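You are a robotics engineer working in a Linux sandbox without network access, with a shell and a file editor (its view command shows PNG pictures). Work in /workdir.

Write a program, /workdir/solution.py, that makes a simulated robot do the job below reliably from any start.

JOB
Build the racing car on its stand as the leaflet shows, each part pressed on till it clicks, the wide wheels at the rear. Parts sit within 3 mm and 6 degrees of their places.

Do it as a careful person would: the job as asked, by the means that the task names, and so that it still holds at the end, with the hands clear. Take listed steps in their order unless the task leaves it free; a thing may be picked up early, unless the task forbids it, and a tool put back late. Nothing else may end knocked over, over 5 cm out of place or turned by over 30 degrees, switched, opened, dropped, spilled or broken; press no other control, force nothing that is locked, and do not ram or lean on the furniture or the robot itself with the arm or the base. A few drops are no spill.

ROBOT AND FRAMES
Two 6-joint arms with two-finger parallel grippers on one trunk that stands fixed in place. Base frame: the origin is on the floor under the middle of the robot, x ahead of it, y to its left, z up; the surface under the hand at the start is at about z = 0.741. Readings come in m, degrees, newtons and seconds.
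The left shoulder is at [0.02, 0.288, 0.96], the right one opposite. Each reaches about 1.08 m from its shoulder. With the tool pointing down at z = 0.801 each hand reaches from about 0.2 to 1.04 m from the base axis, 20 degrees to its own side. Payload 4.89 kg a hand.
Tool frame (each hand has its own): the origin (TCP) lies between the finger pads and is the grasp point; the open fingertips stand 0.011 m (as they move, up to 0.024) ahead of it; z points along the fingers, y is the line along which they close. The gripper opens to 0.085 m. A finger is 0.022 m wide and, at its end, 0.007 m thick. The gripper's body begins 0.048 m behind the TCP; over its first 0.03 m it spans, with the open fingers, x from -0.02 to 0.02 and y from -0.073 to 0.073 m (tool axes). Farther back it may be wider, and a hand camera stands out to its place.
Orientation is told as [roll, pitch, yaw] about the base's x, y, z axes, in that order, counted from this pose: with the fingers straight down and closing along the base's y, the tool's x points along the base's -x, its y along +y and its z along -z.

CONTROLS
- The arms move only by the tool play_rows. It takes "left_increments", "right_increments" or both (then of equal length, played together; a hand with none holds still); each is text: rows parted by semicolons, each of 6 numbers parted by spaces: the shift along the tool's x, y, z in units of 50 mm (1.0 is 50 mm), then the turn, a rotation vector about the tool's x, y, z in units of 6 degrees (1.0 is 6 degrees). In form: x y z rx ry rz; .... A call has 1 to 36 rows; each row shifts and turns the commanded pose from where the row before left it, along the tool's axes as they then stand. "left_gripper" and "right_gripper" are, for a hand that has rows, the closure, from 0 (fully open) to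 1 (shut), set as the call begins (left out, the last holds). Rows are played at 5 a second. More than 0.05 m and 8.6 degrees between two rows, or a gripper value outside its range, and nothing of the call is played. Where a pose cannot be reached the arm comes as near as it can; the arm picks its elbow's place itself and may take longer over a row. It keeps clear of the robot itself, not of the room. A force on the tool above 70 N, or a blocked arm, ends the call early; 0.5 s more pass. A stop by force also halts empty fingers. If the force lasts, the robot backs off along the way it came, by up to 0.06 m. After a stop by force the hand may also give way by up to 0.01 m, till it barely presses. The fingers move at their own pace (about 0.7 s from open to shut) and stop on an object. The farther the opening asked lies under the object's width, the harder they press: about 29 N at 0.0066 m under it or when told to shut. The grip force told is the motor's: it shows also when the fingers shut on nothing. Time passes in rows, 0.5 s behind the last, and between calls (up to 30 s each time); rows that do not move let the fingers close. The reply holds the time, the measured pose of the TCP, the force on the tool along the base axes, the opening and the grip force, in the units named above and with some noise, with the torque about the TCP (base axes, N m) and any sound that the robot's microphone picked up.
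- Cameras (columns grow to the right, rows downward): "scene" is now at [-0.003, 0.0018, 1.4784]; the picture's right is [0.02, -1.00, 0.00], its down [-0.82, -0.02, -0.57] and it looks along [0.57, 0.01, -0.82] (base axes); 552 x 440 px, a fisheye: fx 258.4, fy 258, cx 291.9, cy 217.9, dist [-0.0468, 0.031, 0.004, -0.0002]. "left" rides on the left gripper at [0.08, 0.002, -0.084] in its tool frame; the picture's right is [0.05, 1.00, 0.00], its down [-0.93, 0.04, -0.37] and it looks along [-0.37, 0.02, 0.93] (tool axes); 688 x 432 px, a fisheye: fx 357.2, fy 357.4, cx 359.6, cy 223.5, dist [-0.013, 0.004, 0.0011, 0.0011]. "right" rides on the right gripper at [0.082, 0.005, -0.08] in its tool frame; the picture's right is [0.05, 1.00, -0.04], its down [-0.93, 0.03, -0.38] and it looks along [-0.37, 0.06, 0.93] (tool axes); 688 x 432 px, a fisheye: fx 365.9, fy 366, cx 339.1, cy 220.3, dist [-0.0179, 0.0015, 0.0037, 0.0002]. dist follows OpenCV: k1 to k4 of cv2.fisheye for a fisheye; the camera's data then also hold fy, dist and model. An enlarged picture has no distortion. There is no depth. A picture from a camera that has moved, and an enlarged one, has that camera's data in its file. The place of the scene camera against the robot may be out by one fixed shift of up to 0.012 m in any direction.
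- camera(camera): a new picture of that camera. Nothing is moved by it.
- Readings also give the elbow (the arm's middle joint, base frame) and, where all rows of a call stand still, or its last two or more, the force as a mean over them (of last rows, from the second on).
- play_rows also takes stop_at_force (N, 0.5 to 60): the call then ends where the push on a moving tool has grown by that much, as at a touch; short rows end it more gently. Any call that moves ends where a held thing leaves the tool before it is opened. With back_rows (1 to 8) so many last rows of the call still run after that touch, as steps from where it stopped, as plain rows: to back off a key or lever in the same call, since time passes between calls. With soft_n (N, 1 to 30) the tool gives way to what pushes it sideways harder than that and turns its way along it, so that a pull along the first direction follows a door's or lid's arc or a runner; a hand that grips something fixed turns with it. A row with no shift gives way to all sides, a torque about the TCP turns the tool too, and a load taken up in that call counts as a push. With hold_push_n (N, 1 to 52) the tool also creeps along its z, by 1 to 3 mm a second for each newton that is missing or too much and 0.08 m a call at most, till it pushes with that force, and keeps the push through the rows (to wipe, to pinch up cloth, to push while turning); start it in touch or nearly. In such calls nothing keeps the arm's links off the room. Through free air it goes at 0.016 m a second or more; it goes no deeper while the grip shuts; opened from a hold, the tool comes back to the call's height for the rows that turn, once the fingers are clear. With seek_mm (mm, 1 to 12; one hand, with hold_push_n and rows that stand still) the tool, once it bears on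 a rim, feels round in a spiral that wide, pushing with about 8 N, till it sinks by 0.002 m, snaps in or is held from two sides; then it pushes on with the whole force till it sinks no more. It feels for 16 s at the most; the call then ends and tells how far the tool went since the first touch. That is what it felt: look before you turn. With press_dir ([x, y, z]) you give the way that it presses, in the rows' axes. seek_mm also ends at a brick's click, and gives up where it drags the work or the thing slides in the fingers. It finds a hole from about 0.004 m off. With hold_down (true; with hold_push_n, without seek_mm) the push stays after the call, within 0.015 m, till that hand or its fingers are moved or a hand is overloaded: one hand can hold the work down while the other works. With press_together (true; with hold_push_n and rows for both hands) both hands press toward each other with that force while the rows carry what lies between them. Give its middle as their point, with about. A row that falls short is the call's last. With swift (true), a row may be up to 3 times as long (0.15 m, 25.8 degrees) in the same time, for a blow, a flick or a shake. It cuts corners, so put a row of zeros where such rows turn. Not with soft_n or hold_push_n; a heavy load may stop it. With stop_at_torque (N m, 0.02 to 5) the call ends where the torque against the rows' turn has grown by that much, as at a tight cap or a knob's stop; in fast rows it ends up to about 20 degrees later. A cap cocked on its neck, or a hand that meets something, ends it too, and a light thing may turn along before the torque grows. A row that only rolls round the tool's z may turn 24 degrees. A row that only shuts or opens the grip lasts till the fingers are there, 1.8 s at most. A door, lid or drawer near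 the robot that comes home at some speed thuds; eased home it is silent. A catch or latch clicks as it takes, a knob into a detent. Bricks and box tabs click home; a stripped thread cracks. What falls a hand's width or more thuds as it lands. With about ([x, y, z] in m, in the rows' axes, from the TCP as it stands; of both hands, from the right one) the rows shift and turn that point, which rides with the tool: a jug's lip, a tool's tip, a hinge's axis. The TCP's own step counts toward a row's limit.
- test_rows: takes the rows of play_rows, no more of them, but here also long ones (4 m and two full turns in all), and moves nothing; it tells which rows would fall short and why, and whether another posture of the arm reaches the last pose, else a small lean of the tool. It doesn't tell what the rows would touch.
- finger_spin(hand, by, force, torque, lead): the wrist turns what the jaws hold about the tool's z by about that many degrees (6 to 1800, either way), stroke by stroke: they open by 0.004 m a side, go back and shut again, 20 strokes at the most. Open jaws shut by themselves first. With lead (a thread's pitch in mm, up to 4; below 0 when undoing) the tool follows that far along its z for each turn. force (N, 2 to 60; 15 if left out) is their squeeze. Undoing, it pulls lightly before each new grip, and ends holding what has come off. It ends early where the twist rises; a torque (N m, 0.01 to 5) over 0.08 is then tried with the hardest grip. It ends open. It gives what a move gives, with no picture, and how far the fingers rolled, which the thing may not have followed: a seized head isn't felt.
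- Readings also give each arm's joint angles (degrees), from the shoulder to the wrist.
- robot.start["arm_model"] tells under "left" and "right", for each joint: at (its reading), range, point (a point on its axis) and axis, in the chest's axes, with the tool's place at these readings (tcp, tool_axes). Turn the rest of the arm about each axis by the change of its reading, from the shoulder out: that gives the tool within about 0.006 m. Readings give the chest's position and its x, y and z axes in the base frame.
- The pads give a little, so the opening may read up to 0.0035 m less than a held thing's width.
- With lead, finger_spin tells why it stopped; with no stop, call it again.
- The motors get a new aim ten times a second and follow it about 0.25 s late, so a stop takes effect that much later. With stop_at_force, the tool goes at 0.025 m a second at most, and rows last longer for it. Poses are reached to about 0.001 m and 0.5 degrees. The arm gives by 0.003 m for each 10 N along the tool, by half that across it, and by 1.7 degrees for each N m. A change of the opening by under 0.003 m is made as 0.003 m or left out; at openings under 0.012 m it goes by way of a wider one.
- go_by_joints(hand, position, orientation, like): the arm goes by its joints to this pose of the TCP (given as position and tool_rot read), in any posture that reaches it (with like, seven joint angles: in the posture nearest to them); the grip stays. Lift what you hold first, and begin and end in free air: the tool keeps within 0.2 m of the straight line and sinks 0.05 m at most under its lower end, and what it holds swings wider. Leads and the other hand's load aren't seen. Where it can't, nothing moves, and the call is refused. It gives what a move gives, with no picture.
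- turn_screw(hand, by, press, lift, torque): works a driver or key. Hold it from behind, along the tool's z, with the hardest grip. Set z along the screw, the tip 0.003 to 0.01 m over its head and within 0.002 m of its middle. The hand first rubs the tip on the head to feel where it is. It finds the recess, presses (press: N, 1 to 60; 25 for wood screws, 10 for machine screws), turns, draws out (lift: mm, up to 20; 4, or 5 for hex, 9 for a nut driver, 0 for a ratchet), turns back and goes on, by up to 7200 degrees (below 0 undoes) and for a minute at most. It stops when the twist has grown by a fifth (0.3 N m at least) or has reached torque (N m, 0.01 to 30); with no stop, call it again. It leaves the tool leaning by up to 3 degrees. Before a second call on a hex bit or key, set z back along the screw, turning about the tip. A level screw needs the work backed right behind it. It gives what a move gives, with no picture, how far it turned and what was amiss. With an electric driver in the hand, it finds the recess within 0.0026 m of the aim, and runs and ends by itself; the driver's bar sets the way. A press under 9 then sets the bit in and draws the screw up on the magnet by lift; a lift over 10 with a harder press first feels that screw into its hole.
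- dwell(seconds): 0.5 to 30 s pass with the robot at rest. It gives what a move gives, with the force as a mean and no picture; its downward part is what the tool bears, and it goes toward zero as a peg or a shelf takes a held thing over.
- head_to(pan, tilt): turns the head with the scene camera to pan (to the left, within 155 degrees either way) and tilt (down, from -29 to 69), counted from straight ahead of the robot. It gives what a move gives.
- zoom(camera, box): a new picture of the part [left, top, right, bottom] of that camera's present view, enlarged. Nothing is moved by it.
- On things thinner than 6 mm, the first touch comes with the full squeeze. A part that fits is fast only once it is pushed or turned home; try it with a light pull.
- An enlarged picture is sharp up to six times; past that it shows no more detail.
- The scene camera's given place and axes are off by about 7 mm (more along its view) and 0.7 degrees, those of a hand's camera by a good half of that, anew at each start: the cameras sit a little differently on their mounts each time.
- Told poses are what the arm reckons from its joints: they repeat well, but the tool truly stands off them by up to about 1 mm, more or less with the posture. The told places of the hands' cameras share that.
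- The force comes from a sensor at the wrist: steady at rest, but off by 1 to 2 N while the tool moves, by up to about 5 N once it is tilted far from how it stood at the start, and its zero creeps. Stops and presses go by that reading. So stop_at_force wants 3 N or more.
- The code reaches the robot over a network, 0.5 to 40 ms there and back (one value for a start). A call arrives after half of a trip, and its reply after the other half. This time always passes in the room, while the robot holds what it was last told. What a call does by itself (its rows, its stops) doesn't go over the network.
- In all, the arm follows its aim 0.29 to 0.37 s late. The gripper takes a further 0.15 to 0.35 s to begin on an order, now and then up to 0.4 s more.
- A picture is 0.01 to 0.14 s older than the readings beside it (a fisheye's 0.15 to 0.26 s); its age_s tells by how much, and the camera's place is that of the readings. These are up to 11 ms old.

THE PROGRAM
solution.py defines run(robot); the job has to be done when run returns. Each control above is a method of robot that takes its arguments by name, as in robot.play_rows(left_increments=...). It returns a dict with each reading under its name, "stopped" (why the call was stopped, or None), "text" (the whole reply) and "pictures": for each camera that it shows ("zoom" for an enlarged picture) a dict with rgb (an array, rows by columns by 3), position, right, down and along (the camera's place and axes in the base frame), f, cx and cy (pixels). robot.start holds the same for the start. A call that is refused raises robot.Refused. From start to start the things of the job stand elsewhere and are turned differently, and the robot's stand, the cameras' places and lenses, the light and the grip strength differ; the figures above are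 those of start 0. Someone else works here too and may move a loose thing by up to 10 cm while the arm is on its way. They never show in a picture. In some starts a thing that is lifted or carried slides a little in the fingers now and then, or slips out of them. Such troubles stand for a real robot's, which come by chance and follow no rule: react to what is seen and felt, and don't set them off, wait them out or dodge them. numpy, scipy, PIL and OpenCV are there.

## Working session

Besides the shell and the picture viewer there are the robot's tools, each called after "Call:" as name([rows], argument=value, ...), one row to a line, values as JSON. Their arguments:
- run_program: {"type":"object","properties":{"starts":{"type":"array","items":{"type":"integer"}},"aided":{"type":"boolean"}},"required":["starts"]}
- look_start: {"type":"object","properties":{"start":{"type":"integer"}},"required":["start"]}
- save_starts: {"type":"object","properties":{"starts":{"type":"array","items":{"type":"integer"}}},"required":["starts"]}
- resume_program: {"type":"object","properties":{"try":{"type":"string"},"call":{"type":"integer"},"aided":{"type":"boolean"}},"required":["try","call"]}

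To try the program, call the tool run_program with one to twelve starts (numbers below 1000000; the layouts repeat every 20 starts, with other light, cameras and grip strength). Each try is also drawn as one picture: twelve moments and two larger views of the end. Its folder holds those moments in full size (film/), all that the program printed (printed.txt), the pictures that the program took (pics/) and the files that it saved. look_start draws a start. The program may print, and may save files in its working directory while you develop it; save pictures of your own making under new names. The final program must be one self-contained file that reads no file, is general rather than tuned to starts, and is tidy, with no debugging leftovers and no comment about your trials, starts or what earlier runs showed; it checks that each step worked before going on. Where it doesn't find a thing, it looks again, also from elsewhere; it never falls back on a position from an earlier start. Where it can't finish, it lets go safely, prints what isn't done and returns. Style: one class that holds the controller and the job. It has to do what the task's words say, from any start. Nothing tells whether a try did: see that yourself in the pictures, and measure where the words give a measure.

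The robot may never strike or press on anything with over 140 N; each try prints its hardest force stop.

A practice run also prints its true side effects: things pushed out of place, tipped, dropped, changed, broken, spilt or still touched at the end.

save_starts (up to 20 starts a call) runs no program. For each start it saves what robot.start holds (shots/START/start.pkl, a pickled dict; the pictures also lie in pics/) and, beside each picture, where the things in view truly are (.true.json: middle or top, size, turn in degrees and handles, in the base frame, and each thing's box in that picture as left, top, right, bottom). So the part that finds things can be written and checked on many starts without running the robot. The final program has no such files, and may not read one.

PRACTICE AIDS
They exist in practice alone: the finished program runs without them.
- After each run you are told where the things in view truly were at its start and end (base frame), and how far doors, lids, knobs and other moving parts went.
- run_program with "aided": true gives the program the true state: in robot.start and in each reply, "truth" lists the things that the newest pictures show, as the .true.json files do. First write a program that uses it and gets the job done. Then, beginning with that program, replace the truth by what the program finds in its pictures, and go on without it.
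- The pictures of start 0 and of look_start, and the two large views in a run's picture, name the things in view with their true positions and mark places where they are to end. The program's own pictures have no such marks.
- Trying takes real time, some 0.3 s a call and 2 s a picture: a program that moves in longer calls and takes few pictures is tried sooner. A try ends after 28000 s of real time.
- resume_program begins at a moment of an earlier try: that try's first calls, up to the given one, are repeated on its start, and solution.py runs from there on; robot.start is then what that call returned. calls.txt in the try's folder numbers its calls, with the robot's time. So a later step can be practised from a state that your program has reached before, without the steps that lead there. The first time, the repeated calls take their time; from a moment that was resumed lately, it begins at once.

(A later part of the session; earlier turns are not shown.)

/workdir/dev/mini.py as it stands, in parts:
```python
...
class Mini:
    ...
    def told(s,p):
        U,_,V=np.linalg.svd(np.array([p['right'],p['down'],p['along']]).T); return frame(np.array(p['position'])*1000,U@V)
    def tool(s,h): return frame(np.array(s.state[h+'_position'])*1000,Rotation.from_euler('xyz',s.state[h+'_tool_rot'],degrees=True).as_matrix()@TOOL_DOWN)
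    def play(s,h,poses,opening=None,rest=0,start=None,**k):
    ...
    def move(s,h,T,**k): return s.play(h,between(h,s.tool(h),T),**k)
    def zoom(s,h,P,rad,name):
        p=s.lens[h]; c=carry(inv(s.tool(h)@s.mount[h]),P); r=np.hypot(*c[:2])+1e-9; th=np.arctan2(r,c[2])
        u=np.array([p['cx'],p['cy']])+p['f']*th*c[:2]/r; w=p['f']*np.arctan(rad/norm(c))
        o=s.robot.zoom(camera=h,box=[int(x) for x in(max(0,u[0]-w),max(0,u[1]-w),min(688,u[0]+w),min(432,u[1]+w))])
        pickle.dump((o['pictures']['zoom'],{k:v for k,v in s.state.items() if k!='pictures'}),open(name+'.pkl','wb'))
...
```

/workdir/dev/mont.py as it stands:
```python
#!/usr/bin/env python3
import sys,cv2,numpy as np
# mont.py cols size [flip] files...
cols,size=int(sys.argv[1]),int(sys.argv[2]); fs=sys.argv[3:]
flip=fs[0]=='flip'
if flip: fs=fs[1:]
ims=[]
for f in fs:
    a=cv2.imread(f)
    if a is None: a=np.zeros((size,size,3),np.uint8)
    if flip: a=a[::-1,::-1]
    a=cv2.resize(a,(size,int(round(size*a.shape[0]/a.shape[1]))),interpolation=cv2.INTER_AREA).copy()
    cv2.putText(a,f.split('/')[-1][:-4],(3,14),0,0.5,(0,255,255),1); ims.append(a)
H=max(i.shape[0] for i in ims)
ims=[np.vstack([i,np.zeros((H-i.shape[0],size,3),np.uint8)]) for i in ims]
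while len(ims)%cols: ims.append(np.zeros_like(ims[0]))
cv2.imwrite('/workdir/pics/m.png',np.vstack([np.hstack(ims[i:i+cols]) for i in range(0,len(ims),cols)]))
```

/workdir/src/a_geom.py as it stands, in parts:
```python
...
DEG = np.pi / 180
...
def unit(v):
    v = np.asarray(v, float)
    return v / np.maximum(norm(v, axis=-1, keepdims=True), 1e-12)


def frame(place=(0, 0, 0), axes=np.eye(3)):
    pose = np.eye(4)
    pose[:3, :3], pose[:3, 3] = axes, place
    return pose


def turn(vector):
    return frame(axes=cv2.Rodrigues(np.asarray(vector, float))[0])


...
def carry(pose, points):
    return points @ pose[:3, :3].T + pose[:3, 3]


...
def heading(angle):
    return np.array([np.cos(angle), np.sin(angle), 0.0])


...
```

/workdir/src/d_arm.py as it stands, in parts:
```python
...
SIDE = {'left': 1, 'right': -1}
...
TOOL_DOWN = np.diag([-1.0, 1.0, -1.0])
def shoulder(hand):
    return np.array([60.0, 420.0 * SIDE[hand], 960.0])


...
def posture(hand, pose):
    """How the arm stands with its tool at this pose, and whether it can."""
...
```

View /workdir/pics/m.png

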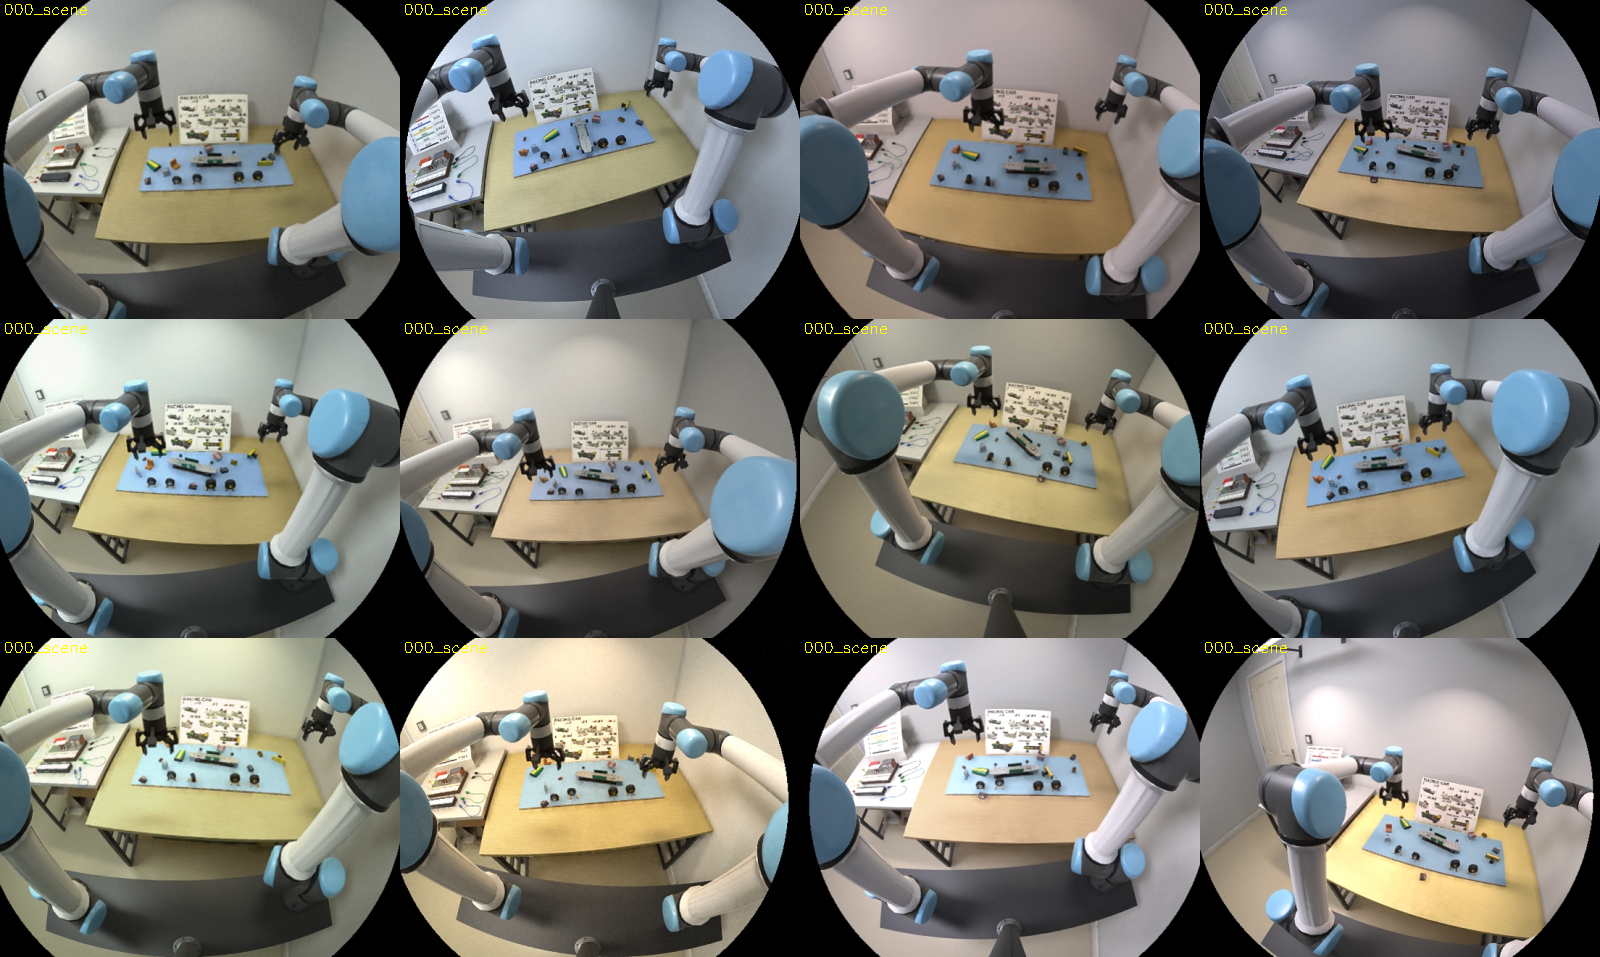

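```bash
cd /workdir; cat > dev/collect.py <<'EOF'
def viewpoint(c,hand,target,way,distance,side):
    for extra in np.arange(0,40,4)*DEG:
        w=unit(way+np.tan(extra)*unit((target-shoulder(hand))*[1,1,0]))
        y=unit(side-w*(side@w))
        R=(frame(axes=np.array([np.cross(y,w),y,w]).T)@turn(Y*10*DEG))[:3,:3]
        T=frame(target-w*distance-R@c.mount[hand][:3,3],R)
        if posture(hand,T).fine: return T
    print('no viewpoint')
def run(robot):
    c=Mini(robot)
    park={h:frame([400,SIDE[h]*380,1060],TOOL_DOWN) for h in SIDE}
    for h in SIDE: c.move(h,park[h])
    def scene(name,box):
        o=robot.zoom(camera='scene',box=[int(b) for b in box]); pickle.dump((o['pictures']['zoom'],{'truth':o['truth']}),open(name+'.pkl','wb')); return o
    robot.head_to(pan=0,tilt=45); robot.dwell(seconds=0.6)
    p=robot.camera(camera='scene')['pictures']['scene']
    o=scene('board',[p['cx']-175,p['cy']-175,p['cx']+175,p['cy']+175])
    b=[t for t in o['truth'] if 'project' in t['name']][0]; ch=[t for t in o['truth'] if 'chassis' in t['name']][0]
    B=np.array(b['centre'])*1000; u=-heading(b['yaw']*DEG); v=np.cross(u,Z)
    q=carry(inv(c.told(p)),B+v*275+Z*125); r=np.hypot(*q[:2]); m=np.array([p['cx'],p['cy']])+p['f']*np.arctan2(r,q[2])*q[:2]/r
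    scene('leaflet',np.r_[m-72,m+72])
    cell=lambda i,j:B+u*i*130+v*(j*138-10)
    for h in SIDE:
        s=SIDE[h]
        for k,(i,j) in enumerate(((3,-1),(3,1),(1,1),(1,-1))):
            c.move(h,viewpoint(c,h,cell(s*i,j),unit(-Z+v*(0.28+0.08*j)),450,u),rest=3)
            c.zoom(h,cell(s*i,j),175,'tile_%s%da'%(h[0],k))
            c.zoom(h,cell(s*(4-i),j),175,'tile_%s%db'%(h[0],k))
        C=np.array(ch['centre'])*1000
        for k,w in enumerate((unit(-Z+v*0.9),unit(-Z-u*s*0.5-v*0.2))):
            c.move(h,viewpoint(c,h,C,w,380,u),rest=3)
            c.zoom(h,C,150,'car_%s%d'%(h[0],k))
        c.move(h,frame([520,s*250+B[1]*0.6,1000],TOOL_DOWN))
        for w in (85,24):
            c.play(h,[],opening=w,rest=8)
            c.zoom(h,carry(c.tool(h),Z*5),w/2+25,'own_%s%d'%(h[0],w))
        c.move(h,park[h],opening=85)
    print('done')
EOF
cat src/a_geom.py src/d_arm.py dev/mini.py dev/collect.py > solution.py
```

```text
(no output)
```

Call:
run_program(starts=[0,1,2,3,4,5,6,7,8,9,10,11], aided=true)

```text
start 0: the program crashed; ended at 6 s after 6 calls; force stops 0; side effects: none; picture: runs/008_start0/film.png
truly, at the start (base frame, m): racing car chassis middle [0.76, -0.008, 0.78], turned -111.0 degrees; copper radiator middle [0.755, 0.157, 0.758], turned -70.0 degrees; green nose cowl middle [0.918, 0.237, 0.766], turned -92.0 degrees; tan racing seat middle [0.838, 0.307, 0.773], turned -155.0 degrees; black dashboard middle [0.566, 0.197, 0.751], turned -129.0 degrees; silver roll hoop middle [0.704, 0.258, 0.783], turned 52.0 degrees; racing engine middle [0.846, -0.246, 0.769], turned 172.0 degrees; gold intake block middle [0.725, -0.272, 0.764], turned -121.0 degrees; grey gearbox middle [0.804, -0.383, 0.766], turned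 155.0 degrees; yellow rear wing middle [0.732, -0.374, 0.768], turned -42.0 degrees; front racing wheel middle [0.642, 0.179, 0.776], turned 96.0 degrees; front racing wheel middle [0.641, 0.069, 0.776], turned 161.0 degrees; rear racing wheel middle [0.629, -0.139, 0.778], turned 97.0 degrees; rear racing wheel middle [0.608, -0.24, 0.778], turned 85.0 degrees; blue project board middle [0.75, -0.038, 0.751], turned -94.0 degrees
truly, at the end (base frame, m): racing car chassis middle [0.76, -0.008, 0.78], turned -111.0 degrees; copper radiator middle [0.755, 0.157, 0.758], turned -70.0 degrees; green nose cowl middle [0.918, 0.237, 0.766], turned -92.0 degrees; tan racing seat middle [0.838, 0.307, 0.773], turned -155.0 degrees; black dashboard middle [0.566, 0.197, 0.751], turned -129.0 degrees; silver roll hoop middle [0.704, 0.258, 0.783], turned 52.0 degrees; racing engine middle [0.846, -0.246, 0.769], turned 172.0 degrees; gold intake block middle [0.725, -0.272, 0.764], turned -121.0 degrees; grey gearbox middle [0.804, -0.383, 0.766], turned 155.0 degrees; yellow rear wing middle [0.732, -0.374, 0.768], turned -42.0 degrees; front racing wheel middle [0.642, 0.179, 0.776], turned 96.0 degrees; front racing wheel middle [0.641, 0.069, 0.776], turned 161.0 degrees; rear racing wheel middle [0.629, -0.139, 0.778], turned 97.0 degrees; rear racing wheel middle [0.608, -0.24, 0.778], turned 85.0 degrees
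Traceback (most recent call last):
  File "solution.py", line 329, in run
    b=[t for t in o['truth'] if 'project' in t['name']][0]; ch=[t for t in o['truth'] if 'chassis' in t['name']][0]
      ~~~~~~~~~~~~~~~~~~~~~~~~~~~~~~~~~~~~~~~~~~~~~~~~~^^^
IndexError: list index out of range

start 1: the program crashed; ended at 6 s after 6 calls; force stops 0; side effects: none; picture: runs/008_start1/film.png
truly, at the start (base frame, m): racing car chassis middle [0.685, -0.195, 0.788], turned -101.0 degrees; copper radiator middle [0.911, 0.041, 0.755], turned -79.0 degrees; green nose cowl middle [0.741, 0.146, 0.774], turned -141.0 degrees; tan racing seat middle [0.709, 0.019, 0.782], turned 39.0 degrees; black dashboard middle [0.632, 0.174, 0.771], turned 85.0 degrees; silver roll hoop middle [0.655, 0.07, 0.791], turned 10.0 degrees; racing engine middle [0.793, -0.179, 0.777], turned -84.0 degrees; gold intake block middle [0.69, -0.572, 0.772], turned -132.0 degrees; grey gearbox middle [0.66, -0.52, 0.774], turned -159.0 degrees; yellow rear wing middle [0.628, -0.459, 0.776], turned -9.0 degrees; front racing wheel middle [0.59, 0.021, 0.784], turned 77.0 degrees; front racing wheel middle [0.583, -0.078, 0.784], turned 72.0 degrees; rear racing wheel middle [0.547, -0.28, 0.787], turned 81.0 degrees; rear racing wheel middle [0.531, -0.376, 0.787], turned 81.0 degrees; blue project board middle [0.679, -0.198, 0.759], turned -99.0 degrees
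truly, at the end (base frame, m): racing car chassis middle [0.685, -0.195, 0.788], turned -101.0 degrees; copper radiator middle [0.911, 0.041, 0.755], turned -79.0 degrees; green nose cowl middle [0.741, 0.146, 0.774], turned -141.0 degrees; tan racing seat middle [0.709, 0.019, 0.782], turned 39.0 degrees; black dashboard middle [0.632, 0.174, 0.771], turned 85.0 degrees; silver roll hoop middle [0.655, 0.07, 0.791], turned 10.0 degrees; racing engine middle [0.793, -0.179, 0.777], turned -84.0 degrees; gold intake block middle [0.69, -0.572, 0.772], turned -132.0 degrees; grey gearbox middle [0.66, -0.52, 0.774], turned -159.0 degrees; yellow rear wing middle [0.628, -0.459, 0.776], turned -9.0 degrees; front racing wheel middle [0.59, 0.021, 0.784], turned 77.0 degrees; front racing wheel middle [0.583, -0.078, 0.784], turned 72.0 degrees; rear racing wheel middle [0.547, -0.28, 0.787], turned 81.0 degrees; rear racing wheel middle [0.531, -0.376, 0.787], turned 81.0 degrees; blue lead middle [0.655, 0.523, 0.794]; blue plug middle [0.664, 0.62, 0.798], turned -76.0 degrees
Traceback (most recent call last):
  File "solution.py", line 329, in run
    b=[t for t in o['truth'] if 'project' in t['name']][0]; ch=[t for t in o['truth'] if 'chassis' in t['name']][0]
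      ~~~~~~~~~~~~~~~~~~~~~~~~~~~~~~~~~~~~~~~~~~~~~~~~~^^^
IndexError: list index out of range

start 2: the program crashed; ended at 6 s after 6 calls; force stops 0; side effects: none; picture: runs/008_start2/film.png
truly, at the start (base frame, m): racing car chassis middle [0.685, 0.014, 0.789], turned -171.0 degrees; copper radiator middle [0.73, 0.373, 0.766], turned -102.0 degrees; green nose cowl middle [0.719, 0.203, 0.774], turned -54.0 degrees; tan racing seat middle [0.62, 0.357, 0.782], turned 167.0 degrees; black dashboard middle [0.508, 0.284, 0.771], turned 17.0 degrees; silver roll hoop middle [0.618, 0.284, 0.792], turned 19.0 degrees; racing engine middle [0.808, -0.076, 0.777], turned -111.0 degrees; gold intake block middle [0.796, -0.231, 0.772], turned -133.0 degrees; grey gearbox middle [0.758, -0.338, 0.774], turned 47.0 degrees; yellow rear wing middle [0.935, -0.287, 0.776], turned 59.0 degrees; front racing wheel middle [0.559, 0.221, 0.785], turned 86.0 degrees; front racing wheel middle [0.562, 0.119, 0.785], turned 14.0 degrees; rear racing wheel middle [0.595, -0.09, 0.788], turned 100.0 degrees; rear racing wheel middle [0.604, -0.189, 0.788], turned 101.0 degrees
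truly, at the end (base frame, m): racing car chassis middle [0.685, 0.014, 0.789], turned -171.0 degrees; copper radiator middle [0.73, 0.373, 0.766], turned -102.0 degrees; green nose cowl middle [0.719, 0.203, 0.774], turned -54.0 degrees; tan racing seat middle [0.62, 0.357, 0.782], turned 167.0 degrees; black dashboard middle [0.508, 0.284, 0.771], turned 17.0 degrees; silver roll hoop middle [0.618, 0.284, 0.792], turned 19.0 degrees; racing engine middle [0.808, -0.076, 0.777], turned -111.0 degrees; gold intake block middle [0.796, -0.231, 0.772], turned -133.0 degrees; grey gearbox middle [0.758, -0.338, 0.774], turned 47.0 degrees; yellow rear wing middle [0.935, -0.287, 0.776], turned 59.0 degrees; front racing wheel middle [0.559, 0.221, 0.785], turned 86.0 degrees; front racing wheel middle [0.562, 0.119, 0.785], turned 14.0 degrees; rear racing wheel middle [0.595, -0.09, 0.788], turned 100.0 degrees; rear racing wheel middle [0.604, -0.189, 0.788], turned 101.0 degrees; blue lead middle [0.38, 0.707, 0.786]
Traceback (most recent call last):
  File "solution.py", line 329, in run
    b=[t for t in o['truth'] if 'project' in t['name']][0]; ch=[t for t in o['truth'] if 'chassis' in t['name']][0]
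      ~~~~~~~~~~~~~~~~~~~~~~~~~~~~~~~~~~~~~~~~~~~~~~~~~^^^
IndexError: list index out of range

start 3: the program crashed; ended at 6 s after 6 calls; force stops 0; side effects: none; picture: runs/008_start3/film.png
truly, at the start (base frame, m): racing car chassis middle [0.618, -0.026, 0.771], turned 95.0 degrees; copper radiator middle [0.601, 0.37, 0.749], turned 95.0 degrees; green nose cowl middle [0.669, 0.295, 0.756], turned -105.0 degrees; tan racing seat middle [0.696, 0.386, 0.764], turned -98.0 degrees; black dashboard middle [0.501, 0.407, 0.753], turned -49.0 degrees; silver roll hoop middle [0.574, 0.342, 0.774], turned 23.0 degrees; racing engine middle [0.741, 0.034, 0.76], turned -75.0 degrees; gold intake block middle [0.607, -0.289, 0.754], turned 22.0 degrees; grey gearbox middle [0.777, -0.223, 0.756], turned 174.0 degrees; yellow rear wing middle [0.779, -0.311, 0.759], turned 167.0 degrees; front racing wheel middle [0.503, 0.25, 0.767], turned 180.0 degrees; front racing wheel middle [0.507, 0.159, 0.767], turned -162.0 degrees; rear racing wheel middle [0.521, -0.047, 0.769], turned 88.0 degrees; rear racing wheel middle [0.516, -0.145, 0.769], turned 91.0 degrees; blue project board middle [0.631, 0.059, 0.741], turned -89.0 degrees
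truly, at the end (base frame, m): racing car chassis middle [0.618, -0.026, 0.771], turned 95.0 degrees; copper radiator middle [0.601, 0.37, 0.749], turned 95.0 degrees; green nose cowl middle [0.669, 0.295, 0.756], turned -105.0 degrees; tan racing seat middle [0.696, 0.386, 0.764], turned -98.0 degrees; black dashboard middle [0.501, 0.407, 0.753], turned -49.0 degrees; silver roll hoop middle [0.574, 0.342, 0.774], turned 23.0 degrees; racing engine middle [0.741, 0.034, 0.76], turned -75.0 degrees; gold intake block middle [0.607, -0.289, 0.754], turned 22.0 degrees; grey gearbox middle [0.777, -0.223, 0.756], turned 174.0 degrees; yellow rear wing middle [0.779, -0.311, 0.759], turned 167.0 degrees; front racing wheel middle [0.503, 0.25, 0.767], turned 180.0 degrees; front racing wheel middle [0.507, 0.159, 0.767], turned -162.0 degrees; rear racing wheel middle [0.521, -0.047, 0.769], turned 88.0 degrees; rear racing wheel middle [0.516, -0.145, 0.769], turned 91.0 degrees
Traceback (most recent call last):
  File "solution.py", line 329, in run
    b=[t for t in o['truth'] if 'project' in t['name']][0]; ch=[t for t in o['truth'] if 'chassis' in t['name']][0]
      ~~~~~~~~~~~~~~~~~~~~~~~~~~~~~~~~~~~~~~~~~~~~~~~~~^^^
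IndexError: list index out of range

start 4: the program crashed; ended at 6 s after 6 calls; force stops 0; side effects: none; picture: runs/008_start4/film.png
truly, at the start (base frame, m): racing car chassis middle [0.762, -0.154, 0.772], turned 66.0 degrees; copper radiator middle [0.804, 0.093, 0.749], turned -167.0 degrees; green nose cowl middle [0.836, 0.204, 0.757], turned -123.0 degrees; tan racing seat middle [0.902, 0.15, 0.765], turned -90.0 degrees; black dashboard middle [0.596, 0.108, 0.742], turned 13.0 degrees; silver roll hoop middle [0.752, 0.194, 0.775], turned -135.0 degrees; racing engine middle [0.803, -0.347, 0.761], turned -85.0 degrees; gold intake block middle [0.751, -0.444, 0.755], turned 157.0 degrees; grey gearbox middle [0.633, -0.357, 0.757], turned 46.0 degrees; yellow rear wing middle [0.829, -0.443, 0.76], turned 152.0 degrees; front racing wheel middle [0.68, 0.118, 0.768], turned -35.0 degrees; front racing wheel middle [0.664, 0.013, 0.768], turned 78.0 degrees; rear racing wheel middle [0.597, -0.197, 0.771], turned 77.0 degrees; rear racing wheel middle [0.573, -0.297, 0.771], turned 77.0 degrees; blue project board middle [0.742, -0.12, 0.741], turned -103.0 degrees
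truly, at the end (base frame, m): racing car chassis middle [0.762, -0.154, 0.772], turned 66.0 degrees; copper radiator middle [0.804, 0.093, 0.749], turned -167.0 degrees; green nose cowl middle [0.836, 0.204, 0.757], turned -123.0 degrees; tan racing seat middle [0.902, 0.15, 0.765], turned -90.0 degrees; black dashboard middle [0.596, 0.108, 0.742], turned 13.0 degrees; silver roll hoop middle [0.752, 0.194, 0.775], turned -135.0 degrees; racing engine middle [0.803, -0.347, 0.761], turned -85.0 degrees; gold intake block middle [0.751, -0.444, 0.755], turned 157.0 degrees; grey gearbox middle [0.633, -0.357, 0.757], turned 46.0 degrees; yellow rear wing middle [0.829, -0.443, 0.76], turned 152.0 degrees; front racing wheel middle [0.68, 0.118, 0.768], turned -35.0 degrees; front racing wheel middle [0.664, 0.013, 0.768], turned 78.0 degrees; rear racing wheel middle [0.597, -0.197, 0.771], turned 77.0 degrees; rear racing wheel middle [0.573, -0.297, 0.771], turned 77.0 degrees
Traceback (most recent call last):
  File "solution.py", line 329, in run
    b=[t for t in o['truth'] if 'project' in t['name']][0]; ch=[t for t in o['truth'] if 'chassis' in t['name']][0]
      ~~~~~~~~~~~~~~~~~~~~~~~~~~~~~~~~~~~~~~~~~~~~~~~~~^^^
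IndexError: list index out of range

start 5: the program crashed; ended at 6 s after 6 calls; force stops 0; side effects: none; picture: runs/008_start5/film.png
truly, at the start (base frame, m): racing car chassis middle [0.741, -0.094, 0.781], turned -117.0 degrees; copper radiator middle [0.862, 0.183, 0.759], turned 54.0 degrees; green nose cowl middle [0.911, 0.092, 0.766], turned 78.0 degrees; tan racing seat middle [0.792, 0.149, 0.774], turned -27.0 degrees; black dashboard middle [0.608, -0.087, 0.763], turned -22.0 degrees; silver roll hoop middle [0.731, 0.209, 0.784], turned -46.0 degrees; racing engine middle [0.805, -0.258, 0.77], turned 18.0 degrees; gold intake block middle [0.752, -0.349, 0.764], turned -116.0 degrees; grey gearbox middle [0.698, -0.274, 0.766], turned -79.0 degrees; yellow rear wing middle [0.801, -0.495, 0.769], turned -139.0 degrees; front racing wheel middle [0.65, 0.129, 0.777], turned 79.0 degrees; front racing wheel middle [0.632, 0.031, 0.777], turned 79.0 degrees; rear racing wheel middle [0.59, -0.175, 0.78], turned 79.0 degrees; rear racing wheel middle [0.572, -0.274, 0.78], turned 79.0 degrees; blue project board middle [0.73, -0.094, 0.751], turned -101.0 degrees
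truly, at the end (base frame, m): racing car chassis middle [0.741, -0.094, 0.781], turned -117.0 degrees; copper radiator middle [0.862, 0.183, 0.759], turned 54.0 degrees; green nose cowl middle [0.911, 0.092, 0.766], turned 78.0 degrees; tan racing seat middle [0.792, 0.149, 0.774], turned -27.0 degrees; black dashboard middle [0.608, -0.087, 0.763], turned -22.0 degrees; silver roll hoop middle [0.731, 0.209, 0.784], turned -46.0 degrees; racing engine middle [0.805, -0.258, 0.77], turned 18.0 degrees; gold intake block middle [0.752, -0.349, 0.764], turned -116.0 degrees; grey gearbox middle [0.698, -0.274, 0.766], turned -79.0 degrees; yellow rear wing middle [0.801, -0.495, 0.769], turned -139.0 degrees; front racing wheel middle [0.65, 0.129, 0.777], turned 79.0 degrees; front racing wheel middle [0.632, 0.031, 0.777], turned 79.0 degrees; rear racing wheel middle [0.59, -0.175, 0.78], turned 79.0 degrees; rear racing wheel middle [0.572, -0.274, 0.78], turned 79.0 degrees
Traceback (most recent call last):
  File "solution.py", line 329, in run
    b=[t for t in o['truth'] if 'project' in t['name']][0]; ch=[t for t in o['truth'] if 'chassis' in t['name']][0]
      ~~~~~~~~~~~~~~~~~~~~~~~~~~~~~~~~~~~~~~~~~~~~~~~~~^^^
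IndexError: list index out of range

start 6: the program crashed; ended at 6 s after 6 calls; force stops 0; side effects: none; picture: runs/008_start6/film.png
truly, at the start (base frame, m): racing car chassis middle [0.774, -0.169, 0.783], turned -113.0 degrees; copper radiator middle [0.915, 0.17, 0.761], turned -82.0 degrees; green nose cowl middle [0.866, 0.035, 0.769], turned 12.0 degrees; tan racing seat middle [0.822, 0.172, 0.776], turned 129.0 degrees; black dashboard middle [0.703, 0.126, 0.765], turned -174.0 degrees; silver roll hoop middle [0.75, 0.096, 0.786], turned -111.0 degrees; racing engine middle [0.86, -0.307, 0.772], turned 9.0 degrees; gold intake block middle [0.859, -0.537, 0.767], turned -171.0 degrees; grey gearbox middle [0.816, -0.407, 0.768], turned 28.0 degrees; yellow rear wing middle [0.709, -0.501, 0.771], turned 86.0 degrees; front racing wheel middle [0.68, 0.053, 0.779], turned 83.0 degrees; front racing wheel middle [0.662, -0.047, 0.779], turned -88.0 degrees; rear racing wheel middle [0.627, -0.259, 0.782], turned 80.0 degrees; rear racing wheel middle [0.616, -0.36, 0.782], turned 81.0 degrees
truly, at the end (base frame, m): racing car chassis middle [0.774, -0.169, 0.783], turned -113.0 degrees; copper radiator middle [0.915, 0.17, 0.761], turned -82.0 degrees; green nose cowl middle [0.866, 0.035, 0.769], turned 12.0 degrees; tan racing seat middle [0.822, 0.172, 0.776], turned 129.0 degrees; black dashboard middle [0.703, 0.126, 0.765], turned -174.0 degrees; silver roll hoop middle [0.75, 0.096, 0.786], turned -111.0 degrees; racing engine middle [0.86, -0.307, 0.772], turned 9.0 degrees; gold intake block middle [0.859, -0.537, 0.767], turned -171.0 degrees; grey gearbox middle [0.816, -0.407, 0.768], turned 28.0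 degrees; yellow rear wing middle [0.709, -0.501, 0.771], turned 86.0 degrees; front racing wheel middle [0.68, 0.053, 0.779], turned 83.0 degrees; front racing wheel middle [0.662, -0.047, 0.779], turned -88.0 degrees; rear racing wheel middle [0.627, -0.259, 0.782], turned 80.0 degrees; rear racing wheel middle [0.616, -0.36, 0.782], turned 81.0 degrees
Traceback (most recent call last):
  File "solution.py", line 329, in run
    b=[t for t in o['truth'] if 'project' in t['name']][0]; ch=[t for t in o['truth'] if 'chassis' in t['name']][0]
      ~~~~~~~~~~~~~~~~~~~~~~~~~~~~~~~~~~~~~~~~~~~~~~~~~^^^
IndexError: list index out of range

start 7: the program crashed; ended at 6 s after 6 calls; force stops 0; side effects: none; picture: runs/008_start7/film.png
truly, at the start (base frame, m): racing car chassis middle [0.728, 0.014, 0.779], turned 46.0 degrees; copper radiator middle [0.732, 0.175, 0.759], turned 72.0 degrees; green nose cowl middle [0.748, 0.277, 0.765], turned -42.0 degrees; tan racing seat middle [0.869, 0.225, 0.773], turned 123.0 degrees; black dashboard middle [0.499, -0.104, 0.757], turned 178.0 degrees; silver roll hoop middle [0.631, 0.233, 0.782], turned 32.0 degrees; racing engine middle [0.791, -0.223, 0.768], turned 124.0 degrees; gold intake block middle [0.829, -0.389, 0.763], turned -60.0 degrees; grey gearbox middle [0.695, -0.192, 0.765], turned 77.0 degrees; yellow rear wing middle [0.663, -0.249, 0.767], turned 101.0 degrees; front racing wheel middle [0.58, 0.182, 0.775], turned -15.0 degrees; front racing wheel middle [0.563, 0.075, 0.775], turned -159.0 degrees; rear racing wheel middle [0.565, -0.131, 0.778], turned 95.0 degrees; rear racing wheel middle [0.556, -0.23, 0.778], turned 88.0 degrees; blue project board middle [0.689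, -0.031, 0.749], turned -92.0 degrees
truly, at the end (base frame, m): racing car chassis middle [0.728, 0.014, 0.779], turned 46.0 degrees; copper radiator middle [0.732, 0.175, 0.759], turned 72.0 degrees; green nose cowl middle [0.748, 0.277, 0.765], turned -42.0 degrees; tan racing seat middle [0.869, 0.225, 0.773], turned 123.0 degrees; black dashboard middle [0.499, -0.104, 0.757], turned 178.0 degrees; silver roll hoop middle [0.631, 0.233, 0.782], turned 32.0 degrees; racing engine middle [0.791, -0.223, 0.768], turned 124.0 degrees; gold intake block middle [0.829, -0.389, 0.763], turned -60.0 degrees; grey gearbox middle [0.695, -0.192, 0.765], turned 77.0 degrees; yellow rear wing middle [0.663, -0.249, 0.767], turned 101.0 degrees; front racing wheel middle [0.58, 0.182, 0.775], turned -15.0 degrees; front racing wheel middle [0.563, 0.075, 0.775], turned -159.0 degrees; rear racing wheel middle [0.565, -0.131, 0.778], turned 95.0 degrees; rear racing wheel middle [0.556, -0.23, 0.778], turned 88.0 degrees
Traceback (most recent call last):
  File "solution.py", line 329, in run
    b=[t for t in o['truth'] if 'project' in t['name']][0]; ch=[t for t in o['truth'] if 'chassis' in t['name']][0]
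      ~~~~~~~~~~~~~~~~~~~~~~~~~~~~~~~~~~~~~~~~~~~~~~~~~^^^
IndexError: list index out of range

start 8: the program crashed; ended at 6 s after 6 calls; force stops 0; side effects: none; picture: runs/008_start8/film.png
truly, at the start (base frame, m): racing car chassis middle [0.706, -0.134, 0.778], turned -102.0 degrees; copper radiator middle [0.711, 0.101, 0.755], turned -159.0 degrees; green nose cowl middle [0.849, 0.169, 0.763], turned -39.0 degrees; tan racing seat middle [0.734, 0.222, 0.771], turned 135.0 degrees; black dashboard middle [0.6, 0.162, 0.76], turned 25.0 degrees; silver roll hoop middle [0.66, 0.142, 0.781], turned 161.0 degrees; racing engine middle [0.805, -0.253, 0.767], turned 107.0 degrees; gold intake block middle [0.714, -0.52, 0.761], turned 140.0 degrees; grey gearbox middle [0.864, -0.416, 0.751], turned -18.0 degrees; yellow rear wing middle [0.714, -0.456, 0.766], turned -59.0 degrees; front racing wheel middle [0.602, 0.088, 0.774], turned -82.0 degrees; front racing wheel middle [0.594, -0.014, 0.774], turned 85.0 degrees; rear racing wheel middle [0.572, -0.232, 0.777], turned 84.0 degrees; rear racing wheel middle [0.562, -0.336, 0.777], turned 84.0 degrees; blue project board middle [0.701, -0.136, 0.747], turned -96.0 degrees
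truly, at the end (base frame, m): racing car chassis middle [0.706, -0.134, 0.778], turned -102.0 degrees; copper radiator middle [0.711, 0.101, 0.755], turned -159.0 degrees; green nose cowl middle [0.849, 0.169, 0.763], turned -39.0 degrees; tan racing seat middle [0.734, 0.222, 0.771], turned 135.0 degrees; black dashboard middle [0.6, 0.162, 0.76], turned 25.0 degrees; silver roll hoop middle [0.66, 0.142, 0.781], turned 161.0 degrees; racing engine middle [0.805, -0.253, 0.767], turned 107.0 degrees; gold intake block middle [0.714, -0.52, 0.761], turned 140.0 degrees; grey gearbox middle [0.864, -0.416, 0.751], turned -18.0 degrees; yellow rear wing middle [0.714, -0.456, 0.766], turned -59.0 degrees; front racing wheel middle [0.602, 0.088, 0.774], turned -82.0 degrees; front racing wheel middle [0.594, -0.014, 0.774], turned 85.0 degrees; rear racing wheel middle [0.572, -0.232, 0.777], turned 84.0 degrees; rear racing wheel middle [0.562, -0.336, 0.777], turned 84.0 degrees; blue lead middle [0.642, 0.576, 0.756]
Traceback (most recent call last):
  File "solution.py", line 329, in run
    b=[t for t in o['truth'] if 'project' in t['name']][0]; ch=[t for t in o['truth'] if 'chassis' in t['name']][0]
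      ~~~~~~~~~~~~~~~~~~~~~~~~~~~~~~~~~~~~~~~~~~~~~~~~~^^^
IndexError: list index out of range

start 9: the program crashed; ended at 6 s after 6 calls; force stops 0; side effects: none; picture: runs/008_start9/film.png
truly, at the start (base frame, m): racing car chassis middle [0.811, -0.16, 0.771], turned -103.0 degrees; copper radiator middle [0.827, 0.13, 0.75], turned -119.0 degrees; green nose cowl middle [0.858, 0.019, 0.757], turned 162.0 degrees; tan racing seat middle [0.971, 0.094, 0.765], turned 24.0 degrees; black dashboard middle [0.679, 0.209, 0.754], turned -31.0 degrees; silver roll hoop middle [0.757, 0.099, 0.774], turned 162.0 degrees; racing engine middle [0.905, -0.215, 0.76], turned -19.0 degrees; gold intake block middle [0.874, -0.453, 0.755], turned 13.0 degrees; grey gearbox middle [0.748, -0.358, 0.757], turned 3.0 degrees; yellow rear wing middle [0.832, -0.568, 0.76], turned -34.0 degrees; front racing wheel middle [0.685, 0.063, 0.767], turned 79.0 degrees; front racing wheel middle [0.667, -0.04, 0.767], turned 13.0 degrees; rear racing wheel middle [0.655, -0.251, 0.77], turned 83.0 degrees; rear racing wheel middle [0.647, -0.353, 0.77], turned 80.0 degrees; blue project board middle [0.786, -0.159, 0.742], turned -96.0 degrees
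truly, at the end (base frame, m): racing car chassis middle [0.811, -0.16, 0.771], turned -103.0 degrees; copper radiator middle [0.827, 0.13, 0.75], turned -119.0 degrees; green nose cowl middle [0.858, 0.019, 0.757], turned 162.0 degrees; tan racing seat middle [0.971, 0.094, 0.765], turned 24.0 degrees; black dashboard middle [0.679, 0.209, 0.754], turned -31.0 degrees; silver roll hoop middle [0.757, 0.099, 0.774], turned 162.0 degrees; racing engine middle [0.905, -0.215, 0.76], turned -19.0 degrees; gold intake block middle [0.874, -0.453, 0.755], turned 13.0 degrees; grey gearbox middle [0.748, -0.358, 0.757], turned 3.0 degrees; yellow rear wing middle [0.832, -0.568, 0.76], turned -34.0 degrees; front racing wheel middle [0.685, 0.063, 0.767], turned 79.0 degrees; front racing wheel middle [0.667, -0.04, 0.767], turned 13.0 degrees; rear racing wheel middle [0.655, -0.251, 0.77], turned 83.0 degrees; rear racing wheel middle [0.647, -0.353, 0.77], turned 80.0 degrees; blue lead middle [0.671, 0.571, 0.783]
Traceback (most recent call last):
  File "solution.py", line 329, in run
    b=[t for t in o['truth'] if 'project' in t['name']][0]; ch=[t for t in o['truth'] if 'chassis' in t['name']][0]
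      ~~~~~~~~~~~~~~~~~~~~~~~~~~~~~~~~~~~~~~~~~~~~~~~~~^^^
IndexError: list index out of range

start 10: the program crashed; ended at 6 s after 6 calls; force stops 0; side effects: none; picture: runs/008_start10/film.png
truly, at the start (base frame, m): racing car chassis middle [0.764, 0.007, 0.788], turned 84.0 degrees; copper radiator middle [0.754, 0.229, 0.767], turned -144.0 degrees; green nose cowl middle [0.81, 0.389, 0.774], turned 156.0 degrees; tan racing seat middle [0.905, 0.347, 0.776], turned 88.0 degrees; black dashboard middle [0.561, 0.28, 0.771], turned 73.0 degrees; silver roll hoop middle [0.658, 0.293, 0.791], turned -79.0 degrees; racing engine middle [0.884, -0.065, 0.778], turned -21.0 degrees; gold intake block middle [0.965, -0.245, 0.772], turned -2.0 degrees; grey gearbox middle [0.983, -0.197, 0.774], turned -107.0 degrees; yellow rear wing middle [0.89, -0.303, 0.777], turned 5.0 degrees; front racing wheel middle [0.598, 0.228, 0.784], turned -87.0 degrees; front racing wheel middle [0.635, 0.145, 0.784], turned 99.0 degrees; rear racing wheel middle [0.661, -0.07, 0.787], turned -79.0 degrees; rear racing wheel middle [0.679, -0.167, 0.787], turned 101.0 degrees; blue project board middle [0.764, 0.054, 0.759], turned -79.0 degrees
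truly, at the end (base frame, m): racing car chassis middle [0.764, 0.007, 0.788], turned 84.0 degrees; copper radiator middle [0.754, 0.229, 0.767], turned -144.0 degrees; green nose cowl middle [0.81, 0.389, 0.774], turned 156.0 degrees; tan racing seat middle [0.905, 0.347, 0.776], turned 88.0 degrees; black dashboard middle [0.561, 0.28, 0.771], turned 73.0 degrees; silver roll hoop middle [0.658, 0.293, 0.791], turned -79.0 degrees; racing engine middle [0.884, -0.065, 0.778], turned -21.0 degrees; gold intake block middle [0.965, -0.245, 0.772], turned -2.0 degrees; grey gearbox middle [0.983, -0.197, 0.774], turned -107.0 degrees; yellow rear wing middle [0.89, -0.303, 0.777], turned 5.0 degrees; front racing wheel middle [0.598, 0.228, 0.784], turned -87.0 degrees; front racing wheel middle [0.635, 0.145, 0.784], turned 99.0 degrees; rear racing wheel middle [0.661, -0.07, 0.787], turned -79.0 degrees; rear racing wheel middle [0.679, -0.167, 0.787], turned 101.0 degrees; blue lead middle [0.454, 0.695, 0.804]; green lead middle [0.543, 0.705, 0.804]
Traceback (most recent call last):
  File "solution.py", line 329, in run
    b=[t for t in o['truth'] if 'project' in t['name']][0]; ch=[t for t in o['truth'] if 'chassis' in t['name']][0]
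      ~~~~~~~~~~~~~~~~~~~~~~~~~~~~~~~~~~~~~~~~~~~~~~~~~^^^
IndexError: list index out of range

start 11: the program crashed; ended at 6 s after 6 calls; force stops 0; side effects: none; picture: runs/008_start11/film.png
truly, at the start (base frame, m): racing car chassis middle [0.706, -0.103, 0.789], turned 93.0 degrees; copper radiator middle [0.788, 0.198, 0.766], turned -52.0 degrees; green nose cowl middle [0.737, 0.097, 0.774], turned -113.0 degrees; tan racing seat middle [0.882, 0.172, 0.782], turned -138.0 degrees; black dashboard middle [0.556, 0.083, 0.766], turned 174.0 degrees; silver roll hoop middle [0.703, 0.173, 0.792], turned 66.0 degrees; racing engine middle [0.82, -0.283, 0.778], turned 62.0 degrees; gold intake block middle [0.704, -0.475, 0.772], turned -27.0 degrees; grey gearbox middle [0.824, -0.511, 0.774], turned 132.0 degrees; yellow rear wing middle [0.68, -0.285, 0.777], turned 104.0 degrees; front racing wheel middle [0.62, 0.089, 0.785], turned -103.0 degrees; front racing wheel middle [0.619, -0.013, 0.785], turned 89.0 degrees; rear racing wheel middle [0.583, -0.216, 0.788], turned -92.0 degrees; rear racing wheel middle [0.572, -0.315, 0.788], turned 84.0 degrees
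truly, at the end (base frame, m): racing car chassis middle [0.706, -0.103, 0.789], turned 93.0 degrees; copper radiator middle [0.788, 0.198, 0.766], turned -52.0 degrees; green nose cowl middle [0.737, 0.097, 0.774], turned -113.0 degrees; tan racing seat middle [0.882, 0.172, 0.782], turned -138.0 degrees; black dashboard middle [0.556, 0.083, 0.766], turned 174.0 degrees; silver roll hoop middle [0.703, 0.173, 0.792], turned 66.0 degrees; racing engine middle [0.82, -0.283, 0.778], turned 62.0 degrees; gold intake block middle [0.704, -0.475, 0.772], turned -27.0 degrees; grey gearbox middle [0.824, -0.511, 0.774], turned 132.0 degrees; yellow rear wing middle [0.68, -0.285, 0.777], turned 104.0 degrees; front racing wheel middle [0.62, 0.089, 0.785], turned -103.0 degrees; front racing wheel middle [0.619, -0.013, 0.785], turned 89.0 degrees; rear racing wheel middle [0.583, -0.216, 0.788], turned -92.0 degrees; rear racing wheel middle [0.572, -0.315, 0.788], turned 84.0 degrees
Traceback (most recent call last):
  File "solution.py", line 329, in run
    b=[t for t in o['truth'] if 'project' in t['name']][0]; ch=[t for t in o['truth'] if 'chassis' in t['name']][0]
      ~~~~~~~~~~~~~~~~~~~~~~~~~~~~~~~~~~~~~~~~~~~~~~~~~^^^
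IndexError: list index out of range
```

```bash
cd /workdir/dev; ls ../runs/008_start0/pics; python3 mont.py 4 400 $(for s in 0 1 2 3 4 5 6 7 8 9 10 11; do ls ../runs/008_start$s/pics/*zoom.png; done)
```

```text
000_left.json
000_left.png
000_right.json
000_right.png
000_scene.json
000_scene.png
006_scene.json
006_scene.png
007_zoom.json
007_zoom.png
```

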